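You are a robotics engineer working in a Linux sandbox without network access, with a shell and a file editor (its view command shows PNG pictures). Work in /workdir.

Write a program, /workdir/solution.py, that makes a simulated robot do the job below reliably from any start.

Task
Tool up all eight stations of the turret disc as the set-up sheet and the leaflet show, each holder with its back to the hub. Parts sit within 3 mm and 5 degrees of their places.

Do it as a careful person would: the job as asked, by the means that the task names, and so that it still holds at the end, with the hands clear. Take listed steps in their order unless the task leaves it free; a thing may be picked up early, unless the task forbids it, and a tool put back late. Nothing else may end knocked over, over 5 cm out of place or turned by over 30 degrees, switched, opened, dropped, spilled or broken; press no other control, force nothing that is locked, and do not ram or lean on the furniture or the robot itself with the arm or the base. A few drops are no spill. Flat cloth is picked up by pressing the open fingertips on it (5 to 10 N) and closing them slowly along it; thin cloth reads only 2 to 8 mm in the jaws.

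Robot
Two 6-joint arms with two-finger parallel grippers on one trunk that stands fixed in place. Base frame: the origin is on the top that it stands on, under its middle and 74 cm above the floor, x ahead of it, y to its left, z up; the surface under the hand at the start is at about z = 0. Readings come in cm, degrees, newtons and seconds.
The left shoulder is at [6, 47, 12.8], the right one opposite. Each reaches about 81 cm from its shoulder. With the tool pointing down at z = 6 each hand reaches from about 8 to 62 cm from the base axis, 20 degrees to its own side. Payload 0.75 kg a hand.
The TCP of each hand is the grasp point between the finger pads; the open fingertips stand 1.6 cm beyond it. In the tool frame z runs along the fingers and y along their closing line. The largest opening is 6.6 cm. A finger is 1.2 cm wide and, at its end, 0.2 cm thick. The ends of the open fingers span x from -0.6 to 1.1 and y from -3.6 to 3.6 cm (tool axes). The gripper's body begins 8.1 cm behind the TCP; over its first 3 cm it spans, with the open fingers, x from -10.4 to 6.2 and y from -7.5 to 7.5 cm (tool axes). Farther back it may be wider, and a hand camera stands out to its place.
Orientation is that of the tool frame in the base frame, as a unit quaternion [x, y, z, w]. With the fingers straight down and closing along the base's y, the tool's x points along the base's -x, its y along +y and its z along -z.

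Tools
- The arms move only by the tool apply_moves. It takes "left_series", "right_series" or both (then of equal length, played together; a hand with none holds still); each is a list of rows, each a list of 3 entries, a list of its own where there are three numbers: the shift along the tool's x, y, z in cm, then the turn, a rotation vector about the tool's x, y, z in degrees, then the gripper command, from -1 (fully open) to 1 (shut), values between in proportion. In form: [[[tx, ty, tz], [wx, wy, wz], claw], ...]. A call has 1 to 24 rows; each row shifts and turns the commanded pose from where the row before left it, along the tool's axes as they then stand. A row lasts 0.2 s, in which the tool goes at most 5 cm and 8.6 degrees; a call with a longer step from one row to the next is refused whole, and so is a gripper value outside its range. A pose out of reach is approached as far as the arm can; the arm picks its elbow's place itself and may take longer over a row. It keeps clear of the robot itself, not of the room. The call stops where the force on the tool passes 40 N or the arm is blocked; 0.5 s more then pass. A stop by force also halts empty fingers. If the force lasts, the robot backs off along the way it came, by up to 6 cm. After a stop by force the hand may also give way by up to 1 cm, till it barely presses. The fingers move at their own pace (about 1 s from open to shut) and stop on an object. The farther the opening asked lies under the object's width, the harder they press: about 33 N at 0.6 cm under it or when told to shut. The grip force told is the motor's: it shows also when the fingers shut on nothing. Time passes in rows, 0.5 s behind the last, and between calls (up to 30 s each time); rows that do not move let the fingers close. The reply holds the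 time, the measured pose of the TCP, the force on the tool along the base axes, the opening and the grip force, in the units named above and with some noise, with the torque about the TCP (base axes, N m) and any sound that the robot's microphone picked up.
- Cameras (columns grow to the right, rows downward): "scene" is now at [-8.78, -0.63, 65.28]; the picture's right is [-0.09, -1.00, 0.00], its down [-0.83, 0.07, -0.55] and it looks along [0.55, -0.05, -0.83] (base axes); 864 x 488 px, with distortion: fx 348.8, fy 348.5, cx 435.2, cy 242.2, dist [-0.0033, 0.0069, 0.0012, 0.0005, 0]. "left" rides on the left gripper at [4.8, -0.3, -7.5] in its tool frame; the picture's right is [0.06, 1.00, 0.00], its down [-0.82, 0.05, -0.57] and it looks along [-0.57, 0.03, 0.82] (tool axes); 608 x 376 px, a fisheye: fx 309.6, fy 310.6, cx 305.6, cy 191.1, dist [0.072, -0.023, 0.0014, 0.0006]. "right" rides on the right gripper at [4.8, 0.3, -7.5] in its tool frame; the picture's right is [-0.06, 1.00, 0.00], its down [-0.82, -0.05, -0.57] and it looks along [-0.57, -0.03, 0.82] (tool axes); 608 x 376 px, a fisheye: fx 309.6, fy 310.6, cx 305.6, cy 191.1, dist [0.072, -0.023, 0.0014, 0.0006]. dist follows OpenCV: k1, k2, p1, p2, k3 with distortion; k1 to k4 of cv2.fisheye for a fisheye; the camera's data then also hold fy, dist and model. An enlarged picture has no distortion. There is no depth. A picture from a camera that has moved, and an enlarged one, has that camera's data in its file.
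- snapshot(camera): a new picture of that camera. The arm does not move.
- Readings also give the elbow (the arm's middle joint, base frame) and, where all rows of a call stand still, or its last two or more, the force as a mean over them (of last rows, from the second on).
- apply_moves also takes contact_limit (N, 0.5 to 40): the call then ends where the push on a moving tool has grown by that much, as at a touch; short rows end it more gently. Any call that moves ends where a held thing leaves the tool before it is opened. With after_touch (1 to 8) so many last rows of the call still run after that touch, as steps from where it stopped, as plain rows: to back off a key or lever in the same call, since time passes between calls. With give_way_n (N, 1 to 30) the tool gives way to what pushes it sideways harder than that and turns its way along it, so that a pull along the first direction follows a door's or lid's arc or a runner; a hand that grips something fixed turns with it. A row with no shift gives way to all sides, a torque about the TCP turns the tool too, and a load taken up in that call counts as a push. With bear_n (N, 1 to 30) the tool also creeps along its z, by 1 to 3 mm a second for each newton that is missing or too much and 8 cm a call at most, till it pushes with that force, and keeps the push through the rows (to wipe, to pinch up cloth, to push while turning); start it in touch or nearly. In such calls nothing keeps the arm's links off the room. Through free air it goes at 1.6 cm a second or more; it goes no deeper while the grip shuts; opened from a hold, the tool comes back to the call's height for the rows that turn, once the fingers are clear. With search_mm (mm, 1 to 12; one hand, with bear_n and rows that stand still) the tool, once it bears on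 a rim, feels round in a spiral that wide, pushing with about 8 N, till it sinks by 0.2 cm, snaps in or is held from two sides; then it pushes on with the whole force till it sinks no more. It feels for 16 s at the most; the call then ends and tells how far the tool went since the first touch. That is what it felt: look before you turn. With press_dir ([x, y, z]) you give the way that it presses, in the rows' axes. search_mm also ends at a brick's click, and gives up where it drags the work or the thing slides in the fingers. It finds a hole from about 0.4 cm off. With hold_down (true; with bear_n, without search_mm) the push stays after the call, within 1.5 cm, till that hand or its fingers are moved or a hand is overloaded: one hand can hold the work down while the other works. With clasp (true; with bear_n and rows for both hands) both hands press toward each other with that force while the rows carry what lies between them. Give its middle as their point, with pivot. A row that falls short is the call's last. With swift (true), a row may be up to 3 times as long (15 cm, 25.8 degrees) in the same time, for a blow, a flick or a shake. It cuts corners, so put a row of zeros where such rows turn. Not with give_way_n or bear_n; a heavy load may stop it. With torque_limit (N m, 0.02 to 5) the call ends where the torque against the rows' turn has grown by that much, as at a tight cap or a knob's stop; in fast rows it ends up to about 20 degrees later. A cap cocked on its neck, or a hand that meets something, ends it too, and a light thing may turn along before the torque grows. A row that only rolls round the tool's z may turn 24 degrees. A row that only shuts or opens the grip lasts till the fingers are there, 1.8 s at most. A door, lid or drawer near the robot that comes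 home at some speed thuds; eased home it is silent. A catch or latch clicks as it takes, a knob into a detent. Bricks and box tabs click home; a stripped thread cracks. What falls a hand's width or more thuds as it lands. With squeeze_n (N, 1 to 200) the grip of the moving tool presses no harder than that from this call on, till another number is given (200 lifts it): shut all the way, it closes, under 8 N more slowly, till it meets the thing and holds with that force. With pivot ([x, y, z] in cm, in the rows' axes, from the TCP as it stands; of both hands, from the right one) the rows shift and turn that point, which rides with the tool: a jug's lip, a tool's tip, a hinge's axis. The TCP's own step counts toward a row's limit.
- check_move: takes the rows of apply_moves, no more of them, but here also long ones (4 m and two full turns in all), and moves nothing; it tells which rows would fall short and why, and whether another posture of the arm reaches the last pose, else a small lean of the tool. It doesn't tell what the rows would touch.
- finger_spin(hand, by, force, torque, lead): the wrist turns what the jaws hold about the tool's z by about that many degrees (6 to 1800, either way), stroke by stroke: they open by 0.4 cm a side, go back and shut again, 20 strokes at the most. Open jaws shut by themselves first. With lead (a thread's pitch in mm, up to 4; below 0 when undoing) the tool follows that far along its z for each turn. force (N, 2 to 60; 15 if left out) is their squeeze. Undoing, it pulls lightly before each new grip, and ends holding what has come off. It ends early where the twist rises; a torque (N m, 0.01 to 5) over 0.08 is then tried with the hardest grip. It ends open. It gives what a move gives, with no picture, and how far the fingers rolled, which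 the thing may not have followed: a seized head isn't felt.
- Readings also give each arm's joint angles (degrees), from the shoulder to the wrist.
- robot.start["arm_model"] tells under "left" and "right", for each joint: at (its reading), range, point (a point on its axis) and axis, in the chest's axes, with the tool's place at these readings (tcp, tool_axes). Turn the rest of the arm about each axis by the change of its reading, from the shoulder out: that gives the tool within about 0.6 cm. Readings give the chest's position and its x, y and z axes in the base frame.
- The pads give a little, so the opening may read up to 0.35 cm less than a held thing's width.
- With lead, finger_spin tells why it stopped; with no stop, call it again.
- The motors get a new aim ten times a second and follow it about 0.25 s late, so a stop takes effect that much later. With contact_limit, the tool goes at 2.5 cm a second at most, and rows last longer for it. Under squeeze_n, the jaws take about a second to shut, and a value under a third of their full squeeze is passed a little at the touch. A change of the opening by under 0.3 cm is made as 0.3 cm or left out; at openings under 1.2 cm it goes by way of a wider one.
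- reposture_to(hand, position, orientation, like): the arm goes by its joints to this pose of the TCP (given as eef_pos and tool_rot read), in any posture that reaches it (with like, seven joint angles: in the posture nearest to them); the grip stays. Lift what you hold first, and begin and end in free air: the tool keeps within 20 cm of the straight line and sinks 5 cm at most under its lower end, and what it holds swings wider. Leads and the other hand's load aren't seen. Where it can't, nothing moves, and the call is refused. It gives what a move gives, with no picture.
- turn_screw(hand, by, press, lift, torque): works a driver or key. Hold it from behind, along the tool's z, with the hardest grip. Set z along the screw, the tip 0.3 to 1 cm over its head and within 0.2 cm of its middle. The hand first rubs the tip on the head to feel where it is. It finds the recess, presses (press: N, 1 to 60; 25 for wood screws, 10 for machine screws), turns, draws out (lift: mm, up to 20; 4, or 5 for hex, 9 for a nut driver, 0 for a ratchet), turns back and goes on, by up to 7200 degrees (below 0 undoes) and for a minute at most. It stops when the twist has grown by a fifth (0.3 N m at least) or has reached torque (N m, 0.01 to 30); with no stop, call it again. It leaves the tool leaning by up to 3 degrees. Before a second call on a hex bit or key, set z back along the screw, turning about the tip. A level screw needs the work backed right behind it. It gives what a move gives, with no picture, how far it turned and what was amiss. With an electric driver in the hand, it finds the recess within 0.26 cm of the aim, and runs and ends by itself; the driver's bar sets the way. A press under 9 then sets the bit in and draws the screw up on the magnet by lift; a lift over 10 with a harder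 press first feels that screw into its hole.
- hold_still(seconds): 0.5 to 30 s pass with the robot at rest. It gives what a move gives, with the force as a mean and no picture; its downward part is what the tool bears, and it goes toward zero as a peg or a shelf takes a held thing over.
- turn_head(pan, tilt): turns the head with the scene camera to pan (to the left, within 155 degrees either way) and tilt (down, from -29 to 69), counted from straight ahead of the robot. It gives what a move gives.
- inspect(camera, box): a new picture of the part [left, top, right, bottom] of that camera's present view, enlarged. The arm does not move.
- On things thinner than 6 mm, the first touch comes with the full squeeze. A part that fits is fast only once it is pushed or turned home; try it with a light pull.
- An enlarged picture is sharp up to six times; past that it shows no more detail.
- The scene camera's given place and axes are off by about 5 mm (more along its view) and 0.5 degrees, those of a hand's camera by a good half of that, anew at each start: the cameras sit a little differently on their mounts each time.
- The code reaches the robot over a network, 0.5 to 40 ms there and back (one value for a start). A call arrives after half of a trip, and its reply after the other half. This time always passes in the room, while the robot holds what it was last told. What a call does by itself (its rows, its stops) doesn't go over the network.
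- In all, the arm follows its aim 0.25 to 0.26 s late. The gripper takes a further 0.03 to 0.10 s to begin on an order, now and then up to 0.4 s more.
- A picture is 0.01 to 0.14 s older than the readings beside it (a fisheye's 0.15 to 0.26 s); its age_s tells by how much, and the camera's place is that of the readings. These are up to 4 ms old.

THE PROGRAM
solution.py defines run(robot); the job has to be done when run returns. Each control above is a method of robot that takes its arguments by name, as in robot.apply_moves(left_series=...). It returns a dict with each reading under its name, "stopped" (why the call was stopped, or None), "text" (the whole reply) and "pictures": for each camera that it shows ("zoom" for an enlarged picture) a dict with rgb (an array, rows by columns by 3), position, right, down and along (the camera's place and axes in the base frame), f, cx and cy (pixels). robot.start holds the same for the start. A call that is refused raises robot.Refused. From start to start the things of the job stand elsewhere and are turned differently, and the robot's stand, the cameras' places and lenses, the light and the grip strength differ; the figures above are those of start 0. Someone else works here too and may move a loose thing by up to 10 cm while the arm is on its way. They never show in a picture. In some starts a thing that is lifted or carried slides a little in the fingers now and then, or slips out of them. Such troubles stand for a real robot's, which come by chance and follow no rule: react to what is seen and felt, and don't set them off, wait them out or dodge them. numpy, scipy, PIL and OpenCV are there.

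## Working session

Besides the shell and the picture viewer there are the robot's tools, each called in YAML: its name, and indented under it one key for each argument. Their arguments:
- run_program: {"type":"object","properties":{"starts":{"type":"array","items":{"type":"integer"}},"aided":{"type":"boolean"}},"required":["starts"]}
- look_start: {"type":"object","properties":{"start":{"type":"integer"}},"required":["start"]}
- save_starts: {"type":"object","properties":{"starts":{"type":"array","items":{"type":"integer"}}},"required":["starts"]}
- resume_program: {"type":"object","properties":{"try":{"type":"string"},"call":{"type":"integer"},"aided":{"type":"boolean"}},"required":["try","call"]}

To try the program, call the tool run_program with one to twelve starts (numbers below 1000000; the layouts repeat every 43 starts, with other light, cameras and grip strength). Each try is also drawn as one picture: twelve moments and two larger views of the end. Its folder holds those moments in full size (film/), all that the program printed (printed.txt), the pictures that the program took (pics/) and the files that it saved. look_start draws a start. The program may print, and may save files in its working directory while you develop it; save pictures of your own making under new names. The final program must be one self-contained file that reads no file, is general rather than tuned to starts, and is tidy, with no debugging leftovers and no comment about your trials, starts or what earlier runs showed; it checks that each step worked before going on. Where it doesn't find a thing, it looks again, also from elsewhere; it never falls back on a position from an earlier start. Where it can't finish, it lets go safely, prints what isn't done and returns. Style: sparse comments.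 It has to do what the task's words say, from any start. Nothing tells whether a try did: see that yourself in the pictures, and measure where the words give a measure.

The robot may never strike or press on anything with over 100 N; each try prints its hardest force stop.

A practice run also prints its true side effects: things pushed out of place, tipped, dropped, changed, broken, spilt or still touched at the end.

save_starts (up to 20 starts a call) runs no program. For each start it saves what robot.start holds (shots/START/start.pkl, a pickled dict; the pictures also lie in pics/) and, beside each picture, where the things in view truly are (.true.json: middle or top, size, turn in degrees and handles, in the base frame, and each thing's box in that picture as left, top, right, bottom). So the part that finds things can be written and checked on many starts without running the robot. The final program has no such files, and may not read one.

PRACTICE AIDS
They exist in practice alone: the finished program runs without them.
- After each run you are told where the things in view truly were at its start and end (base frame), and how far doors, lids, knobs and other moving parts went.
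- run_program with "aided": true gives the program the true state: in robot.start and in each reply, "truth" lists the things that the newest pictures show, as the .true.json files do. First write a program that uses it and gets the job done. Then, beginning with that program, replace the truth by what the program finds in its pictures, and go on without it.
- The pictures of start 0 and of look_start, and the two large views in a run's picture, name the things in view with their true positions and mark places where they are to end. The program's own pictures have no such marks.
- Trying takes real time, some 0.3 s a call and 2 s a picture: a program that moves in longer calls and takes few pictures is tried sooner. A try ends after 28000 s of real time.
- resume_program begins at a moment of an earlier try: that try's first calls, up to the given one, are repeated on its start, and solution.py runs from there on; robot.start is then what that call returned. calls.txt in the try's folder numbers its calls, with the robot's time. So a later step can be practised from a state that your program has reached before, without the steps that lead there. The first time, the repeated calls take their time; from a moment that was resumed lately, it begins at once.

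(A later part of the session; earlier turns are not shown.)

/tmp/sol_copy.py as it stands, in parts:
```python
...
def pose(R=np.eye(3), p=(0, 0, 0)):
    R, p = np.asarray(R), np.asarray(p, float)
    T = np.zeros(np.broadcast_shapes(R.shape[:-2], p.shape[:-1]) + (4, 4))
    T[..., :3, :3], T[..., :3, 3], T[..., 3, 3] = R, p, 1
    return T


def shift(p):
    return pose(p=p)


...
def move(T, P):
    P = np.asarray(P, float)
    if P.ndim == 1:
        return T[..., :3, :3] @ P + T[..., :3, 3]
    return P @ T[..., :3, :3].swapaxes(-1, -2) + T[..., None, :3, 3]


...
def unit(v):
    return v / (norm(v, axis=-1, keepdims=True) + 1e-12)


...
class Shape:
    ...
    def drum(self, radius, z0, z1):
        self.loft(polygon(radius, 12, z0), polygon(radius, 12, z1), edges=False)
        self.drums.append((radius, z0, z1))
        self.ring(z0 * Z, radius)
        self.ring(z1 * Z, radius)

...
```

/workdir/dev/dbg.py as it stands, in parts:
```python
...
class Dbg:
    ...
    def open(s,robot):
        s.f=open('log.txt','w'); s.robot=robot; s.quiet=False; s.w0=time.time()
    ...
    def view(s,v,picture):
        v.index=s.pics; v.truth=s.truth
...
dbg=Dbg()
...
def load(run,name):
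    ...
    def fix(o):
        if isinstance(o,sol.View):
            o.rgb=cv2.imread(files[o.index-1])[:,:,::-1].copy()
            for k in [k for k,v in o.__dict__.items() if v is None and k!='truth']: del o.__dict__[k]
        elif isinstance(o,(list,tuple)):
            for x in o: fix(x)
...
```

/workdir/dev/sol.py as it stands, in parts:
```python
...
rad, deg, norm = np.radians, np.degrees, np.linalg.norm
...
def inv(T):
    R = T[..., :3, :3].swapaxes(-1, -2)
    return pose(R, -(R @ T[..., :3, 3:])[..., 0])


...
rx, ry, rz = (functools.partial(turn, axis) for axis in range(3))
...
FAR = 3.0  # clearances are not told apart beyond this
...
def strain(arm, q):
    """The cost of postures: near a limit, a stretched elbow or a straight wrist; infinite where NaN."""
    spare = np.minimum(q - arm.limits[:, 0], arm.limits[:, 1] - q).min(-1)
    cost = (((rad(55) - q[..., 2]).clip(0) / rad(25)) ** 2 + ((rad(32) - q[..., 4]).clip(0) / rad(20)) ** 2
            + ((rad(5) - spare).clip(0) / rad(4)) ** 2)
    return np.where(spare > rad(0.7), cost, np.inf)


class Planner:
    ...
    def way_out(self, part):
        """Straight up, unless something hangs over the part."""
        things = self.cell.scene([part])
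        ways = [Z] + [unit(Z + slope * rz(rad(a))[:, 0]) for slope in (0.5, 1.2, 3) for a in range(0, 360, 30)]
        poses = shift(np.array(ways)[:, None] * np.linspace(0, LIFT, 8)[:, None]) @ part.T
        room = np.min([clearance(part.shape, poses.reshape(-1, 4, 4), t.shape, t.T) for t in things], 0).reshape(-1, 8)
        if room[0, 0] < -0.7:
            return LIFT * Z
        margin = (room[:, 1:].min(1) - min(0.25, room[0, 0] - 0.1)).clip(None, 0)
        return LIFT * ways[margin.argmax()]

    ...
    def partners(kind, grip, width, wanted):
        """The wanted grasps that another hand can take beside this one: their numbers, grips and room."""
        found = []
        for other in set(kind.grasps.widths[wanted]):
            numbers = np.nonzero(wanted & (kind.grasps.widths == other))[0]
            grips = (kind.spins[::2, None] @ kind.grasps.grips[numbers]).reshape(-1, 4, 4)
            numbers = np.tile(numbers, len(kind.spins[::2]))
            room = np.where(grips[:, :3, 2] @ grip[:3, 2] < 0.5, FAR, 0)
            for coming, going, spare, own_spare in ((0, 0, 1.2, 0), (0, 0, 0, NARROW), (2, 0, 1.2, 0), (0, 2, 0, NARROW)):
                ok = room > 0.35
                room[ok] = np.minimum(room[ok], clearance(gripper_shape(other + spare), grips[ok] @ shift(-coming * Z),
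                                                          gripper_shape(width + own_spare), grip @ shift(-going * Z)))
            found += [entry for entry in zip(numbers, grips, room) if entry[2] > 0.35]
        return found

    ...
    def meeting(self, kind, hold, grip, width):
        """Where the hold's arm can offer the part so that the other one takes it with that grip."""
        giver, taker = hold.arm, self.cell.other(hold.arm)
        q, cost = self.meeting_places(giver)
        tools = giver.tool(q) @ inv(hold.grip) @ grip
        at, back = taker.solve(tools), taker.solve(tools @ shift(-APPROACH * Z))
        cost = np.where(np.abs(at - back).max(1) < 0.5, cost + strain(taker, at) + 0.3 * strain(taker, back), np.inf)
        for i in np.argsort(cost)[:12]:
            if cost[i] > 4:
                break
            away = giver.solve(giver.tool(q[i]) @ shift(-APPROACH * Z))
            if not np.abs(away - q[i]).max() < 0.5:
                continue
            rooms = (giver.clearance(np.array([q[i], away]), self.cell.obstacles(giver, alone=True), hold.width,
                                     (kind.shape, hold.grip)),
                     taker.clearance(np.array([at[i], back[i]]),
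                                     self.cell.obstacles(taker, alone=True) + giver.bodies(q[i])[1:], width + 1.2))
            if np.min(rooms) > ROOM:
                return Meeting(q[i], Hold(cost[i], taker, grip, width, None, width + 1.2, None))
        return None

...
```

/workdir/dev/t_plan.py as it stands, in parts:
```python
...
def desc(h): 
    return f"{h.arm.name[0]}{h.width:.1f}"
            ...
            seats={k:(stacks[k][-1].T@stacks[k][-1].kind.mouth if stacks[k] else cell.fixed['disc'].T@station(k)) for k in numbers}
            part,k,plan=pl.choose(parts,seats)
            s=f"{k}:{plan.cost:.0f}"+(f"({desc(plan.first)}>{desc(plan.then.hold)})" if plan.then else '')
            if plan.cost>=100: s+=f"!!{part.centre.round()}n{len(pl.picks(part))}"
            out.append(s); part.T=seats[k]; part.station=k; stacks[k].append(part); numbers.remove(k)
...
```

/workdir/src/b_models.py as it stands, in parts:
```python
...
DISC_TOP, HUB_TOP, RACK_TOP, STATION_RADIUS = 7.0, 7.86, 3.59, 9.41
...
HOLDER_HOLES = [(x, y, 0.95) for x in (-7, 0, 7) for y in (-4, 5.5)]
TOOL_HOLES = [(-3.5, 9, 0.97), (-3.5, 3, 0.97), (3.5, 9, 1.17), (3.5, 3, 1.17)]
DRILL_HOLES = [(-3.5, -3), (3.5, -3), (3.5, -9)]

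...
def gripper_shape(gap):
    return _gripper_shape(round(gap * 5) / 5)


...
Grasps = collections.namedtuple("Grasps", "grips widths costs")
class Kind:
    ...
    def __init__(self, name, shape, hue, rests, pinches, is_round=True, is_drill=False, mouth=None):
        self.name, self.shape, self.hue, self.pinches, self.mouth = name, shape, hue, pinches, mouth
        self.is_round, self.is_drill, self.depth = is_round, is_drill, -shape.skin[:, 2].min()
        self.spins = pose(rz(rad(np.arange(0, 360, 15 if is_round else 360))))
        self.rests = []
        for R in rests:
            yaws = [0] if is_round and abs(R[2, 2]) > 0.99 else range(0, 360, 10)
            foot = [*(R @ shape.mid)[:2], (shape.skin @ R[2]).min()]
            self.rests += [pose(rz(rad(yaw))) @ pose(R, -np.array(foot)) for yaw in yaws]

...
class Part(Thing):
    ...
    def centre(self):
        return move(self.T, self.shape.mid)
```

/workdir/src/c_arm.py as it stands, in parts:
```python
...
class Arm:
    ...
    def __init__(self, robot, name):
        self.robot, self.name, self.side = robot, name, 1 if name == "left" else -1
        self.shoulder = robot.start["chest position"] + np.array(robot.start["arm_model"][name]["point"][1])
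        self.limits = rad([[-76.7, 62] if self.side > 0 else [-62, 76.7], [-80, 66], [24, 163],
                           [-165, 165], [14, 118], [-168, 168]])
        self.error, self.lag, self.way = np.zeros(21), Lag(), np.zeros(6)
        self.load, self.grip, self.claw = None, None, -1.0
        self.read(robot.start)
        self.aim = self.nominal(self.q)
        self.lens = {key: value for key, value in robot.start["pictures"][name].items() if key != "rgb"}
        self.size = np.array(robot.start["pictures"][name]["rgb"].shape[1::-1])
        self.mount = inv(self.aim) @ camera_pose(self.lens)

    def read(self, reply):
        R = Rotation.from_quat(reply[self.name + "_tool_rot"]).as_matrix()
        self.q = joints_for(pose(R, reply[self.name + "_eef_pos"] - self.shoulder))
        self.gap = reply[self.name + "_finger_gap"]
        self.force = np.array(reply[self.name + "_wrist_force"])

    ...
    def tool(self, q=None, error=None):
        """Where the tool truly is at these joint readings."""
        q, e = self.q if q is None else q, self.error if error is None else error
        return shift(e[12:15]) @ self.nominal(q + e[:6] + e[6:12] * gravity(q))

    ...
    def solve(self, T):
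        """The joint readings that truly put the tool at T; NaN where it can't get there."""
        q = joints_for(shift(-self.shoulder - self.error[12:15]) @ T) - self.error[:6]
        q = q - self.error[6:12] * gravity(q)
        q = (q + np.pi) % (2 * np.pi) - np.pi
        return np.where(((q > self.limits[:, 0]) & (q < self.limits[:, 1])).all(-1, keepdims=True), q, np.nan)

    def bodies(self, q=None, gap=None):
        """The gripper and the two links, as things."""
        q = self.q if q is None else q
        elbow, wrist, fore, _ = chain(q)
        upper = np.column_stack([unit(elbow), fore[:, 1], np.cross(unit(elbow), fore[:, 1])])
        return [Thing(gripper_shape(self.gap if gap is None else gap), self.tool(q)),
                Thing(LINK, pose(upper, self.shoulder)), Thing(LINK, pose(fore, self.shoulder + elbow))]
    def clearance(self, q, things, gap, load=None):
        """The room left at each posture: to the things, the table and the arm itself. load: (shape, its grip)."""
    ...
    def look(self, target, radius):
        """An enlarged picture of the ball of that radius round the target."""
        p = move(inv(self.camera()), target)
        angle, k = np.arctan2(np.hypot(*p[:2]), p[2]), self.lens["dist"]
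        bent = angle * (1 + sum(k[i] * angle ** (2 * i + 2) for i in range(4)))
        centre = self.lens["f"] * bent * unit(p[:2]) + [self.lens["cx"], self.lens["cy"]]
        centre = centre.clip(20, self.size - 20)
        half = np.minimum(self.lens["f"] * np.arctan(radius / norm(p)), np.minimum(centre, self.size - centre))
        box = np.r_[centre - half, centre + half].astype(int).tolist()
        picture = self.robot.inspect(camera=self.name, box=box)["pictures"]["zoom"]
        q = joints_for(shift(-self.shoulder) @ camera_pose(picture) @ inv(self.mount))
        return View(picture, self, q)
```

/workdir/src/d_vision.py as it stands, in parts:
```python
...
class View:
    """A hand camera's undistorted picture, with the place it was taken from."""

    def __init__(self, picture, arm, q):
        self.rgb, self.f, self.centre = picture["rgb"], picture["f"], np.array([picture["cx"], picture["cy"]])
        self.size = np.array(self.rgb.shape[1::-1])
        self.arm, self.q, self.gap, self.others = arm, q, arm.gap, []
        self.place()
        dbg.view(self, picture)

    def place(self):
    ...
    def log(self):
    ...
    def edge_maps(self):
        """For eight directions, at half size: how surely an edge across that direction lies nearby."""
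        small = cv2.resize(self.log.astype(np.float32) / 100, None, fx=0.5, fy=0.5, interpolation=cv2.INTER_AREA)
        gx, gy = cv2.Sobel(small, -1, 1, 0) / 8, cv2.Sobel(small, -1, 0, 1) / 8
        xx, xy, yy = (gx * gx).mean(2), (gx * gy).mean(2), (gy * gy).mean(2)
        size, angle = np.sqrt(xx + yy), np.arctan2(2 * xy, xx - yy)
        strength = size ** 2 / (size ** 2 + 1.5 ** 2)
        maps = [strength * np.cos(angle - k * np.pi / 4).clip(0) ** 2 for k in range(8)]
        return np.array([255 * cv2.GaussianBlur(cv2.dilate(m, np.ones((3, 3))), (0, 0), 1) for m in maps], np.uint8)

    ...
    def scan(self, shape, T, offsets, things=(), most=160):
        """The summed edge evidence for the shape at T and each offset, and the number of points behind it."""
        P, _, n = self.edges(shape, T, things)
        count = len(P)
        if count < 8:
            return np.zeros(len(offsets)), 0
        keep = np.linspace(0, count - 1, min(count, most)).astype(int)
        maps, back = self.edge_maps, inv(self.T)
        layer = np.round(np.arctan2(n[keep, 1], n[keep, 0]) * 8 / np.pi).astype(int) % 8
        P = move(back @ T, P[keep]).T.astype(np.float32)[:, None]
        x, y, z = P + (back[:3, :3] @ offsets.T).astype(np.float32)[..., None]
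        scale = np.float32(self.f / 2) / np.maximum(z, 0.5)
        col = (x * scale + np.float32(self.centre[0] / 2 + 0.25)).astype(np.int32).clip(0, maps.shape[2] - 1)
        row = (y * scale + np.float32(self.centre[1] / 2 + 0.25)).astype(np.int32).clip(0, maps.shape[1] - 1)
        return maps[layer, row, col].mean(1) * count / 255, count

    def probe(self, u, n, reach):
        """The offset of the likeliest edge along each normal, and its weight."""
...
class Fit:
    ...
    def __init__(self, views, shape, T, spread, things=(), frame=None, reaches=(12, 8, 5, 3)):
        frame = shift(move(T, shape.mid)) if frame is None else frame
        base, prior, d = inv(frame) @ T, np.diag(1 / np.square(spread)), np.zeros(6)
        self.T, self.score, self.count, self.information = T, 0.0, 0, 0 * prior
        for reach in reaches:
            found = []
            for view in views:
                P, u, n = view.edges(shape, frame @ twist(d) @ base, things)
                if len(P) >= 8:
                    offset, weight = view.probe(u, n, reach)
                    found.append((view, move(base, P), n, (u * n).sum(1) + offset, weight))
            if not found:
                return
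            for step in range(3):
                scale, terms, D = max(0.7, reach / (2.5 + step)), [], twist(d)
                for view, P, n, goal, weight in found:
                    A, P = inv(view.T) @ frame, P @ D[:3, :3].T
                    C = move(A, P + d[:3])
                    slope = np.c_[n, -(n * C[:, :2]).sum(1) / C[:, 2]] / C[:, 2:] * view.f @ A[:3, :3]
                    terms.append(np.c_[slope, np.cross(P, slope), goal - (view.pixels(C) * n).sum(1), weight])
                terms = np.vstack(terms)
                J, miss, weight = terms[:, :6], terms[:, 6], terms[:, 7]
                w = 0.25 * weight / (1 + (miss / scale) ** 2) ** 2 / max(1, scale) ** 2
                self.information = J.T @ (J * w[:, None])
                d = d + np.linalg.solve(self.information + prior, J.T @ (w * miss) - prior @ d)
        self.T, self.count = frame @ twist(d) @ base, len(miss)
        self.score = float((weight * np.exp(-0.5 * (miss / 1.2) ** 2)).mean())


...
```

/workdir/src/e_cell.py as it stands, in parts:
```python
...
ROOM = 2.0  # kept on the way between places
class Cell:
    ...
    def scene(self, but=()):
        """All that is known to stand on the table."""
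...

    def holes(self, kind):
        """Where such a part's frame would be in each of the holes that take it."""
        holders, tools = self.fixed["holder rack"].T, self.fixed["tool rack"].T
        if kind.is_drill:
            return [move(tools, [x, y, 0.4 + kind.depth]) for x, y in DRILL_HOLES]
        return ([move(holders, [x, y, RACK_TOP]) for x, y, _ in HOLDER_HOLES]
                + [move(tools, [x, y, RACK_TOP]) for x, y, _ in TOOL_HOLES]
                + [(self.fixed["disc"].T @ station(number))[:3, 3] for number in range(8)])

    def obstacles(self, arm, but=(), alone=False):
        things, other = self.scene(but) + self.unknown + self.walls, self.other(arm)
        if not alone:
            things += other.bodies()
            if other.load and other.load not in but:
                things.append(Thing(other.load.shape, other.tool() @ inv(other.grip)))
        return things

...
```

```bash
cd /workdir; cat > src/g_planner.py <<'E'


# ---------------------------------------------------------------- choosing grasps

APPROACH, LIFT = 4.5, 4.6
WIDE, NARROW = 1.7, 0.9  # by how much the jaws open beyond the part
TIGHT = 0.25  # the least room for a hand at a part
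PASSING_COST, PARKING_COST, NO_PLAN = 3.0, 4.0, 100.0

# A part at T in the arm's grip, which is that one of its kind's grasps; the hand comes or goes with that opening.
Hold = collections.namedtuple("Hold", "cost arm number grip width T opening")
Meeting = collections.namedtuple("Meeting", "q hold")
# From the first hold the part goes to the meeting, if there is one, or else into one of the goal's places.
Plan = collections.namedtuple("Plan", "cost first meeting goal")


def strain(arm, q):
    """The cost of postures: near a limit, a stretched elbow or a straight wrist; infinite where NaN."""
    spare = np.minimum(q - arm.limits[:, 0], arm.limits[:, 1] - q).min(-1)
    cost = (((rad(55) - q[..., 2]).clip(0) / rad(25)) ** 2 + ((rad(32) - q[..., 4]).clip(0) / rad(20)) ** 2
            + ((rad(5) - spare).clip(0) / rad(4)) ** 2)
    for failed in arm.failed:
        cost = cost + 4 * (np.abs(q - failed).max(-1) < rad(6))
    return np.where(spare > rad(0.7), cost, np.inf)


def access(arm, poses, grasps, things, way_out, spares):
    """The cost of each grasp on a part at each of the poses, from free air and back; and the opening to use."""
    tools = poses[:, None] @ grasps.grips
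    lean = np.arccos(-tools[..., 2, 2].clip(-1, 1))
    costs, openings = np.full(lean.shape, np.inf), np.zeros(lean.shape)
    i, j = np.nonzero(lean < rad(80))
    tools, widths = tools[i, j], grasps.widths[j]
    q, back, out = (arm.solve(T) for T in (tools, tools @ shift(-APPROACH * Z), shift(way_out) @ tools))
    sight = np.arccos(unit(tools[:, :3, :3] @ arm.mount[:3, 3])[:, 2])
    cost = (grasps.costs[j] + strain(arm, q) + 0.3 * (strain(arm, back) + strain(arm, out))
            + 0.5 * (lean[i, j] / rad(45)) ** 2 + 0.3 * (sight / rad(60)) ** 2)
    smooth = np.isfinite(cost) & (np.maximum(np.abs(back - q), np.abs(out - q)).max(-1) < 0.6)
    for width, spare in itertools.product(set(widths), spares):
        k = np.nonzero(smooth & (widths == width) & (costs[i, j] > cost + 0.6))[0]
        room = np.full(len(k), FAR)
        for goal, share, gap in ((q, 0, width + spare), (back, 0.4, width + spare), (back, 1, width + spare),
                                 (out, 0.4, width), (out, 1, width)):
            if len(k):
                room = np.minimum(room, arm.clearance(q[k] + share * (goal - q)[k], things, gap))
                k, room = k[room > TIGHT], room[room > TIGHT]
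        total = cost[k] + 2.5 * (0.9 - room).clip(0) + 0.7 * (spares[0] - spare)
        better = total < costs[i[k], j[k]]
        k = k[better]
        costs[i[k], j[k]], openings[i[k], j[k]] = total[better], width + spare
    return costs, openings


class Goal:
    """Places into which a part may be put, and what each grasp costs there. station: None for the racks' holes."""

    def __init__(self, cell, part, places, station=None):
        self.cell, self.part, self.station = cell, part, station
        self.poses = (np.reshape(places, (-1, 1, 4, 4)) @ part.kind.spins).reshape(-1, 4, 4)
        self.costs = {arm: self.access(arm, part.kind.grasps) for arm in cell.arms}
        self.onward = np.zeros(len(self.poses))

    def access(self, arm, grasps):
        return access(arm, shift(0.25 * Z) @ self.poses, grasps, self.cell.obstacles(arm, [self.part], alone=True),
                      (self.part.kind.depth + 1.5) * Z, (NARROW,))[0]

    def to_go(self):
        return {arm: (costs + self.onward[:, None]).min(0, initial=np.inf) for arm, costs in self.costs.items()}

    def best_for(self, arm):
        """The cost and the pose of the best place for the part as that arm holds it."""
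        costs = self.access(arm, Grasps(arm.grip[None], np.array([arm.width]), np.zeros(1)))[:, 0] + self.onward
        return (costs.min(), self.poses[costs.argmin()]) if len(costs) else (np.inf, None)

    def leading_to(self, goal):
        """Counts these places as stops on the way to the other goal."""
        to_go, spins = goal.to_go(), len(self.part.kind.spins)
        onward = np.min([(costs + to_go[arm]).min(1) for arm, costs in self.costs.items()], 0)
        self.onward = PARKING_COST + onward.reshape(-1, spins).min(1).repeat(spins)
        return self


class Planner:
    def __init__(self, cell):
        self.cell = cell

    def way_out(self, part):
        """Straight up, unless something hangs over the part."""
        things = self.cell.scene([part])
        ways = [Z] + [unit(Z + slope * rz(rad(a))[:, 0]) for slope in (0.5, 1.2, 3) for a in range(0, 360, 30)]
        poses = shift(np.array(ways)[:, None] * np.linspace(0, LIFT, 8)[:, None]) @ part.T
        room = np.min([clearance(part.shape, poses.reshape(-1, 4, 4), t.shape, t.T) for t in things], 0).reshape(-1, 8)
        if room[0, 0] < -0.7:
            return LIFT * Z
        margin = (room[:, 1:].min(1) - min(0.25, room[0, 0] - 0.1)).clip(None, 0)
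        return LIFT * ways[margin.argmax()]

    def picks(self, part):
        """The holds that can be had on the part, the cheapest first."""
        if part.arm:
            return [Hold(0, part.arm, None, part.arm.grip, part.arm.width, None, None)]
        grasps, poses, way_out, holds = part.kind.grasps, part.T @ part.kind.spins, self.way_out(part), []
        for arm in self.cell.arms:
            things = self.cell.obstacles(arm, [part], alone=True)
            costs, openings = access(arm, poses, grasps, things, way_out, (WIDE, NARROW))
            holds += [Hold(costs[i, j], arm, j, grasps.grips[j], grasps.widths[j], poses[i], openings[i, j])
                      for j, i in enumerate(costs.argmin(0)) if costs[i, j] < np.inf]
        return sorted(holds, key=lambda hold: hold.cost)

    def parking(self, part):
        """The racks' free holes that take the part."""
        others = [p for p in self.cell.parts if p is not part and p.T is not None and not p.arm]
        yaws = range(0, 360, 360 if part.kind.is_round else 30)
        places = np.array([pose(rz(rad(yaw)), hole) for hole in self.cell.holes(part.kind) for yaw in yaws])
        room = np.min([clearance(part.shape, places, p.shape, p.T) for p in others], 0)
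        return Goal(self.cell, part, places[room > 0.8])

    @staticmethod
    def partners(kind, grip, width, wanted):
        """The wanted grasps that another hand can take beside this one: their numbers, grips and room."""
        found = []
        for other in set(kind.grasps.widths[wanted]):
            numbers = np.nonzero(wanted & (kind.grasps.widths == other))[0]
            grips = (kind.spins[::2, None] @ kind.grasps.grips[numbers]).reshape(-1, 4, 4)
            numbers = np.tile(numbers, len(kind.spins[::2]))
            room = np.where(grips[:, :3, 2] @ grip[:3, 2] < 0.5, FAR, 0)
            for coming, going, spare, own_spare in ((0, 0, 1.2, 0), (0, 0, 0, NARROW), (2, 0, 1.2, 0), (0, 2, 0, NARROW)):
                ok = room > 0.35
                room[ok] = np.minimum(room[ok], clearance(gripper_shape(other + spare), grips[ok] @ shift(-coming * Z),
                                                          gripper_shape(width + own_spare), grip @ shift(-going * Z)))
            found += [entry for entry in zip(numbers, grips, room) if entry[2] > 0.35]
        return found

    @functools.lru_cache(None)
    def meeting_places(self, arm):
        rng, count = self.cell.rng, 12000
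        places = rng.uniform([12, -16, 11], [38, 16, 26], (count, 3))
        tools = pose(Rotation.from_quat(rng.normal(size=(count, 4))).as_matrix(), places)
        q = arm.solve(tools)
        over_disc = (15 - norm(places[:, :2] - self.cell.fixed["disc"].T[:2, 3], axis=1)).clip(0, 5)
        cost = strain(arm, q) + 0.06 * (places[:, 2] - 11) + 0.08 * over_disc
        q, cost = q[cost < 2], cost[cost < 2]
        free = arm.clearance(q, self.cell.obstacles(arm, alone=True), 4.0) > ROOM
        return q[free], cost[free]

    def meeting(self, kind, hold, number, grip):
        """Where the hold's arm can offer the part so that the other one takes it with that grip."""
        giver, taker, width = hold.arm, self.cell.other(hold.arm), kind.grasps.widths[number]
        q, cost = self.meeting_places(giver)
        parts = giver.tool(q) @ inv(hold.grip)
        at, back = taker.solve(parts @ grip), taker.solve(parts @ grip @ shift(-APPROACH * Z))
        cost = cost + strain(taker, at) + 0.3 * strain(taker, back)
        cost = np.where(np.abs(at - back).max(1) < 0.5, cost, np.inf)
        for i in np.argsort(cost)[:12]:
            if cost[i] > 4:
                break
            away = giver.solve(giver.tool(q[i]) @ shift(-APPROACH * Z))
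            if not np.abs(away - q[i]).max() < 0.5:
                continue
            rooms = (giver.clearance(np.array([q[i], away]), self.cell.obstacles(giver, alone=True), hold.width,
                                     (kind.shape, hold.grip)),
                     taker.clearance(np.array([at[i], back[i]]),
                                     self.cell.obstacles(taker, alone=True) + giver.bodies(q[i])[1:], width + 1.2))
            if np.min(rooms) > ROOM:
                return Meeting(q[i], Hold(cost[i], taker, number, grip, width, parts[i], width + 1.2))
        return None

    def by_passing(self, kind, holds, to_go, best):
        """The best plan, or a cheaper one whose second step passes the part to the other hand."""
        for hold in holds:
            rest = hold.cost + PASSING_COST + to_go[self.cell.other(hold.arm)]
            options = [(rest[number] + 2 * max(0, 1 - room), number, grip) for number, grip, room
                       in self.partners(kind, hold.grip, hold.width, rest < best.cost - 0.6)]
            for cost, number, grip in sorted(options, key=lambda option: option[0])[:8]:
                meeting = self.meeting(kind, hold, number, grip) if cost < best.cost - 0.6 else None
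                if meeting and cost + meeting.hold.cost < best.cost:
                    best = Plan(cost + meeting.hold.cost, hold, meeting, None)
        return best

    def by_passing_twice(self, kind, holds, to_go, best):
        before = {}
        for arm, costs in to_go.items():
            least = before[self.cell.other(arm)] = np.full(len(costs), np.inf)
            for last in np.argsort(costs)[:6]:
                cost = costs[last] + PASSING_COST + 1 + kind.grasps.costs
                for number, _, room in self.partners(kind, kind.grasps.grips[last], kind.grasps.widths[last], cost < least):
                    least[number] = min(least[number], cost[number] + 2 * max(0, 1 - room))
        return self.by_passing(kind, holds[:20], before, best)

    def toward(self, part, holds, goal, best):
        to_go = goal.to_go()
        for hold in holds:
            cost = goal.best_for(hold.arm)[0] if part.arm else hold.cost + to_go[hold.arm][hold.number]
            if cost < best.cost:
                best = Plan(cost, hold, None, goal)
        return self.by_passing(part.kind, holds, to_go, best)

    def plan(self, part, holds, goal):
        """How to get the part from one of the holds to the goal: directly, from hand to hand, or by way of a rack."""
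        best = self.toward(part, holds, goal, Plan(NO_PLAN, None, None, None))
        if holds and best.cost > 3 * PASSING_COST:
            best = self.by_passing_twice(part.kind, holds, goal.to_go(), best)
        if holds and best.cost > 3 * PARKING_COST and goal.station:
            best = self.toward(part, holds, self.parking(part).leading_to(goal), best)
        return best

    def choose(self, parts, seats):
        """The part and the station to deal with first, in the cheapest allotment of the parts to the seats."""
        holds = {part: self.picks(part) for part in parts}
        goals = {number: Goal(self.cell, parts[0], seat, number) for number, seat in seats.items()}
        costs = {(part, number): self.plan(part, holds[part], goals[number]).cost for part in parts for number in seats}
        dbg("  costs", list(seats), [[round(float(costs[p, n]), 1) for n in seats] for p in parts])
        pairs = min((list(zip(parts, numbers)) for numbers in itertools.permutations(seats, len(parts))),
                    key=lambda pairs: sum(map(costs.get, pairs)))
        return min(pairs, key=lambda pair: (not pair[0].arm, costs[pair]))
E
python3 - <<'E'
p='/workdir/src/e_cell.py'; s=open(p).read()
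a=s.index("    def holes(self, kind):"); b=s.index("    def obstacles(self")
s=s[:a]+'''    def holes(self, kind):
        """Where such a part's frame lies in each of the racks' holes that take it."""
        holders, tools = self.fixed["holder rack"].T, self.fixed["tool rack"].T
        if kind.is_drill:
            return [move(tools, [x, y, 0.4 + kind.depth]) for x, y, radius in DRILL_HOLES
                    if 0 < radius - kind.shank < 0.3]
        return [move(T, [x, y, RACK_TOP]) for T, holes in ((holders, HOLDER_HOLES), (tools, TOOL_HOLES))
                for x, y, radius in holes if 0.1 < radius - kind.shank < 0.3]

'''+s[b:]
open(p,'w').write(s)
p='/workdir/src/b_models.py'; s=open(p).read()
s=s.replace("DRILL_HOLES = [(-3.5, -3), (3.5, -3), (3.5, -9)]","DRILL_HOLES = [(-3.5, -3, 0.75), (3.5, -3, 0.75), (3.5, -9, 1.15)]")
s=s.replace('''        self.spins = pose(''','''        self.shank = min(shape.drums, key=lambda drum: drum[1])[0]
        self.spins = pose(''')
open(p,'w').write(s)
p='/workdir/src/c_arm.py'; s=open(p).read()
s=s.replace("        self.load, self.grip, self.claw = None, None, -1.0\n","        self.load, self.grip, self.width, self.claw, self.failed = None, None, None, -1.0, []\n")
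s=s.replace("        return View(picture, self, q)","        return View(picture, self, q, norm(p))")
open(p,'w').write(s)

p='/workdir/src/d_vision.py'; s=open(p).read()
s=s.replace("def __init__(self, picture, arm, q):","def __init__(self, picture, arm, q, distance):")
s=s.replace('''        self.place()
        dbg.view''','''        self.grain = max(1, self.f / distance / 15)  # tolerances in pixels grow by this in close views
        self.place()
        dbg.view''')
s=s.replace('''        """For eight directions, at half size: how surely an edge across that direction lies nearby."""
        small = cv2.resize(self.log.astype(np.float32) / 100, None, fx=0.5, fy=0.5, interpolation=cv2.INTER_AREA)
''','''        """For eight directions, at a smaller size: how surely an edge across that direction lies nearby."""
        k = 0.5 / self.grain
        small = cv2.resize(self.log.astype(np.float32) / 100, None, fx=k, fy=k, interpolation=cv2.INTER_AREA)
''')
s=s.replace('''        scale = np.float32(self.f / 2) / np.maximum(z, 0.5)
        col = (x * scale + np.float32(self.centre[0] / 2 + 0.25)).astype(np.int32).clip(0, maps.shape[2] - 1)
        row = (y * scale + np.float32(self.centre[1] / 2 + 0.25)).astype(np.int32).clip(0, maps.shape[1] - 1)
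''','''        f, cx, cy = np.float32(np.r_[self.f, self.centre + 0.5] * 0.5 / self.grain)
        scale = f / np.maximum(z, 0.5)
        col = (x * scale + cx).astype(np.int32).clip(0, maps.shape[2] - 1)
        row = (y * scale + cy).astype(np.int32).clip(0, maps.shape[1] - 1)
''')
s=s.replace('''                    offset, weight = view.probe(u, n, reach)
                    found.append((view, move(base, P), n, (u * n).sum(1) + offset, weight))
''','''                    slack = view.grain ** 0.6
                    offset, weight = view.probe(u, n, round(reach * slack))
                    found.append((view, move(base, P), n / slack, ((u * n).sum(1) + offset) / slack, weight))
''')
open(p,'w').write(s)
E
python3 build.py lib; cd dev; python3 - <<'E'
s=open('t_plan.py').read()
a=s.index("            part,k,plan=pl.choose"); b=s.index("            if plan.cost>=100")
s=s[:a]+'''            part,k=pl.choose(parts,seats); plan=pl.plan(part,pl.picks(part),Goal(cell,part,seats[k],k))
            s=f"{k}:{plan.cost:.0f}"+(f"({desc(plan.first)}>{desc(plan.meeting.hold)})" if plan.meeting else 'P' if plan.goal and not plan.goal.station else '')
'''+s[b:]
open('t_plan.py','w').write(s)
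s=open('dbg.py').read()
s=s.replace("            for k in [k for k,v in o.__dict__.items()","            o.__dict__.setdefault('grain',1)\n            for k in [k for k,v in o.__dict__.items()")
open('dbg.py','w').write(s)
E
export OPENBLAS_NUM_THREADS=1; python3 t_plan.py 6 8 11 > ../tmp/pl1.txt 2>&1 & python3 t_plan.py 15 16 29 20; wait; cat ../tmp/pl1.txt
```

```text
15 [37.  5.] 32s 1:1 6:1 4:2 | 2:0 8:1 5:2 | 3:1 7:10P | 2:2 8:3 | 2:0 | 8:1 | 5:1 |
16 [32. 10.] 40s 6:6(l1.6>r3.6) 4:11(l3.0>r1.6) 1:11(l4.4>r1.6) | 8:0 2:1 5:3 | 3:2 7:8P | 2:2 8:3 | 2:0 | 8:2 | 5:1 |
29 [37. 10.] 28s 6:1 1:1 4:2 | 2:1 5:1 8:2 | 3:2 7:9P | 2:2 8:3 | 2:0 | 8:1 | 5:2 |
20 [37. 10.] 23s 1:1 6:10(l3.0>r1.6) 4:11(l3.0>r1.6) | 5:1 2:1 8:1 | 7:2 3:2 | 8:2 2:2 | 2:0 | 8:1 | 5:2 |
6 [ 37. -10.] 91s 4:4 1:5(l1.6>r3.6) 6:7(l1.6>r3.6) | 8:1 2:6P 5:7P | 3:1 7:2 | 2:2 8:2 | 2:0 | 8:0 | 5:0 |
8 [ 37. -10.] 84s 4:4 1:5(l3.6>r1.2) 6:5(l1.6>r3.6) | 8:1 2:7P 5:8P | 3:1 7:2 | 8:2 2:3 | 2:0 | 8:0 | 5:0 |
11 [ 37. -10.] 92s 4:4 6:7(l3.0>r3.6) 1:7(l3.6>r1.2) | 8:1 2:6P 5:8P | 7:2 3:100!![ 22. -13.   2.]n0 | 8:2 2:2 | 2:0 | 8:0 | 5:0 |
```

```bash
cd /workdir; ls -la . src dev tmp | head -100; wc -l src/*; cat build.py
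```

```text
.:
total 44
drwxr-xr-x  9 agent agent 4096 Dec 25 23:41 .
drwxr-xr-x 22 root  root  4096 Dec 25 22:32 ..
-rw-r--r--  1 agent agent  770 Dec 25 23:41 build.py
drwxr-xr-x  3 agent agent 4096 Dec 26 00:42 dev
drwxr-xr-x  2 agent agent 4096 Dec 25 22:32 pics
drwxr-xr-x 29 agent agent 4096 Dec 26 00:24 runs
drwxr-xr-x 59 agent agent 4096 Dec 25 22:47 shots
-rw-r--r--  1 agent agent 1247 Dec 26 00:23 solution.py
drwxr-xr-x  2 agent agent 4096 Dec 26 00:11 src
drwxr-xr-x  3 agent agent 4096 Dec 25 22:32 start0
drwxr-xr-x  2 agent agent 4096 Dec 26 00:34 tmp

dev:
total 180
drwxr-xr-x 3 agent agent  4096 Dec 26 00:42 .
drwxr-xr-x 9 agent agent  4096 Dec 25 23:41 ..
drwxr-xr-x 2 agent agent  4096 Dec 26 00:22 __pycache__
-rw-r--r-- 1 agent agent  1055 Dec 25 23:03 armerr.py
-rw-r--r-- 1 agent agent  1307 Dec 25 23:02 ba.py
-rw-r--r-- 1 agent agent  5031 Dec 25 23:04 basic.py
-rw-r--r-- 1 agent agent  1430 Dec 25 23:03 calfit.py
-rw-r--r-- 1 agent agent   723 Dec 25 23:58 data.py
-rw-r--r-- 1 agent agent  2200 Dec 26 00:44 dbg.py
-rw-r--r-- 1 agent agent  3081 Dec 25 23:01 geo_fix.py
-rw-r--r-- 1 agent agent   542 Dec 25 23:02 geo_fix2.py
-rw-r--r-- 1 agent agent  4273 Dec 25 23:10 geo_parts.py
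-rw-r--r-- 1 agent agent  2513 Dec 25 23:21 kin.py
-rw-r--r-- 1 agent agent 73747 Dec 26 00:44 sol.py
-rw-r--r-- 1 agent agent  2157 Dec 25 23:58 t_col.py
-rw-r--r-- 1 agent agent  1035 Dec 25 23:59 t_col2.py
-rw-r--r-- 1 agent agent  1340 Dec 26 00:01 t_det.py
-rw-r--r-- 1 agent agent   888 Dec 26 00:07 t_dr.py
-rw-r--r-- 1 agent agent  2774 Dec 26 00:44 t_plan.py
-rw-r--r-- 1 agent agent  1314 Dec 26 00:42 t_seat.py
-rw-r--r-- 1 agent agent  2133 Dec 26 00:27 t_self.py
-rw-r--r-- 1 agent agent   881 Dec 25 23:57 t_stand.py
-rw-r--r-- 1 agent agent  1492 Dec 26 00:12 t_why.py
-rw-r--r-- 1 agent agent  5609 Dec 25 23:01 vis.py

src:
total 104
drwxr-xr-x 2 agent agent  4096 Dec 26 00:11 .
drwxr-xr-x 9 agent agent  4096 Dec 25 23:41 ..
-rw-r--r-- 1 agent agent  6876 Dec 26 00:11 a_geometry.py
-rw-r--r-- 1 agent agent  9403 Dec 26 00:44 b_models.py
-rw-r--r-- 1 agent agent 13250 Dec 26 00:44 c_arm.py
-rw-r--r-- 1 agent agent  8544 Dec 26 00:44 d_vision.py
-rw-r--r-- 1 agent agent 17064 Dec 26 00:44 e_cell.py
-rw-r--r-- 1 agent agent  5950 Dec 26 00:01 f_finder.py
-rw-r--r-- 1 agent agent 12486 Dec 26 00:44 g_planner.py
-rw-r--r-- 1 agent agent   153 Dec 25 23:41 z_run.py

tmp:
total 13572
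drwxr-xr-x 2 agent agent    4096 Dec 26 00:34 .
drwxr-xr-x 9 agent agent    4096 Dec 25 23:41 ..
-rw-r--r-- 1 agent agent     840 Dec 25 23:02 G2.pkl
-rw-r--r-- 1 agent agent 1900848 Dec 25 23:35 a.png
-rw-r--r-- 1 agent agent 1436916 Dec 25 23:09 b.png
-rw-r--r-- 1 agent agent   23631 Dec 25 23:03 cal7.pkl
-rw-r--r-- 1 agent agent    9032 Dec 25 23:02 cams7.pkl
-rw-r--r-- 1 agent agent 2789728 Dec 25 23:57 m.png
-rw-r--r-- 1 agent agent 3552394 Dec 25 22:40 m0.png
-rw-r--r-- 1 agent agent 3479197 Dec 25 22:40 m1.png
-rw-r--r-- 1 agent agent  645291 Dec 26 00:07 m2.png
-rw-r--r-- 1 agent agent     786 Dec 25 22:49 mont.py
-rw-r--r-- 1 agent agent     347 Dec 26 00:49 pl1.txt
-rw-r--r-- 1 agent agent    2203 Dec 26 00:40 pl2.txt
-rw-r--r-- 1 agent agent     526 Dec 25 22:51 sheets.py
-rw-r--r-- 1 agent agent     330 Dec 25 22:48 tr.py
-rw-r--r-- 1 agent agent    1095 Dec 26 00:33 why.txt
-rw-r--r-- 1 agent agent     867 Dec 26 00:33 why2.txt
  201 src/a_geometry.py
  231 src/b_models.py
  260 src/c_arm.py
  166 src/d_vision.py
  337 src/e_cell.py
  110 src/f_finder.py
  215 src/g_planner.py
    7 src/z_run.py
 1527 total
import glob,re,sys
src=''.join(open(f).read() for f in sorted(glob.glob('/workdir/src/*.py')))
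if 'final' in sys.argv:
    out=[l for l in src.split('\n') if not re.match(r'\s*dbg[.(]',l)]
    open('/workdir/solution.py','w').write('\n'.join(out)); compile('\n'.join(out),'solution','exec')
else:
    open('/workdir/dev/sol.py','w').write(src.replace('import itertools\n','import itertools; from dbg import dbg\n',1))
    if 'lib' not in sys.argv: open('/workdir/solution.py','w').write('''import os,sys,shutil; os.environ['OPENBLAS_NUM_THREADS']='1'; sys.path.insert(0,'/workdir/dev')
import sol
from dbg import dbg,Spy
def run(robot):
    shutil.copy(sol.__file__,'sol_used.py'); robot=Spy(robot); dbg.open(robot)
    try: sol.run(robot)
    finally: dbg.close()
''')
```

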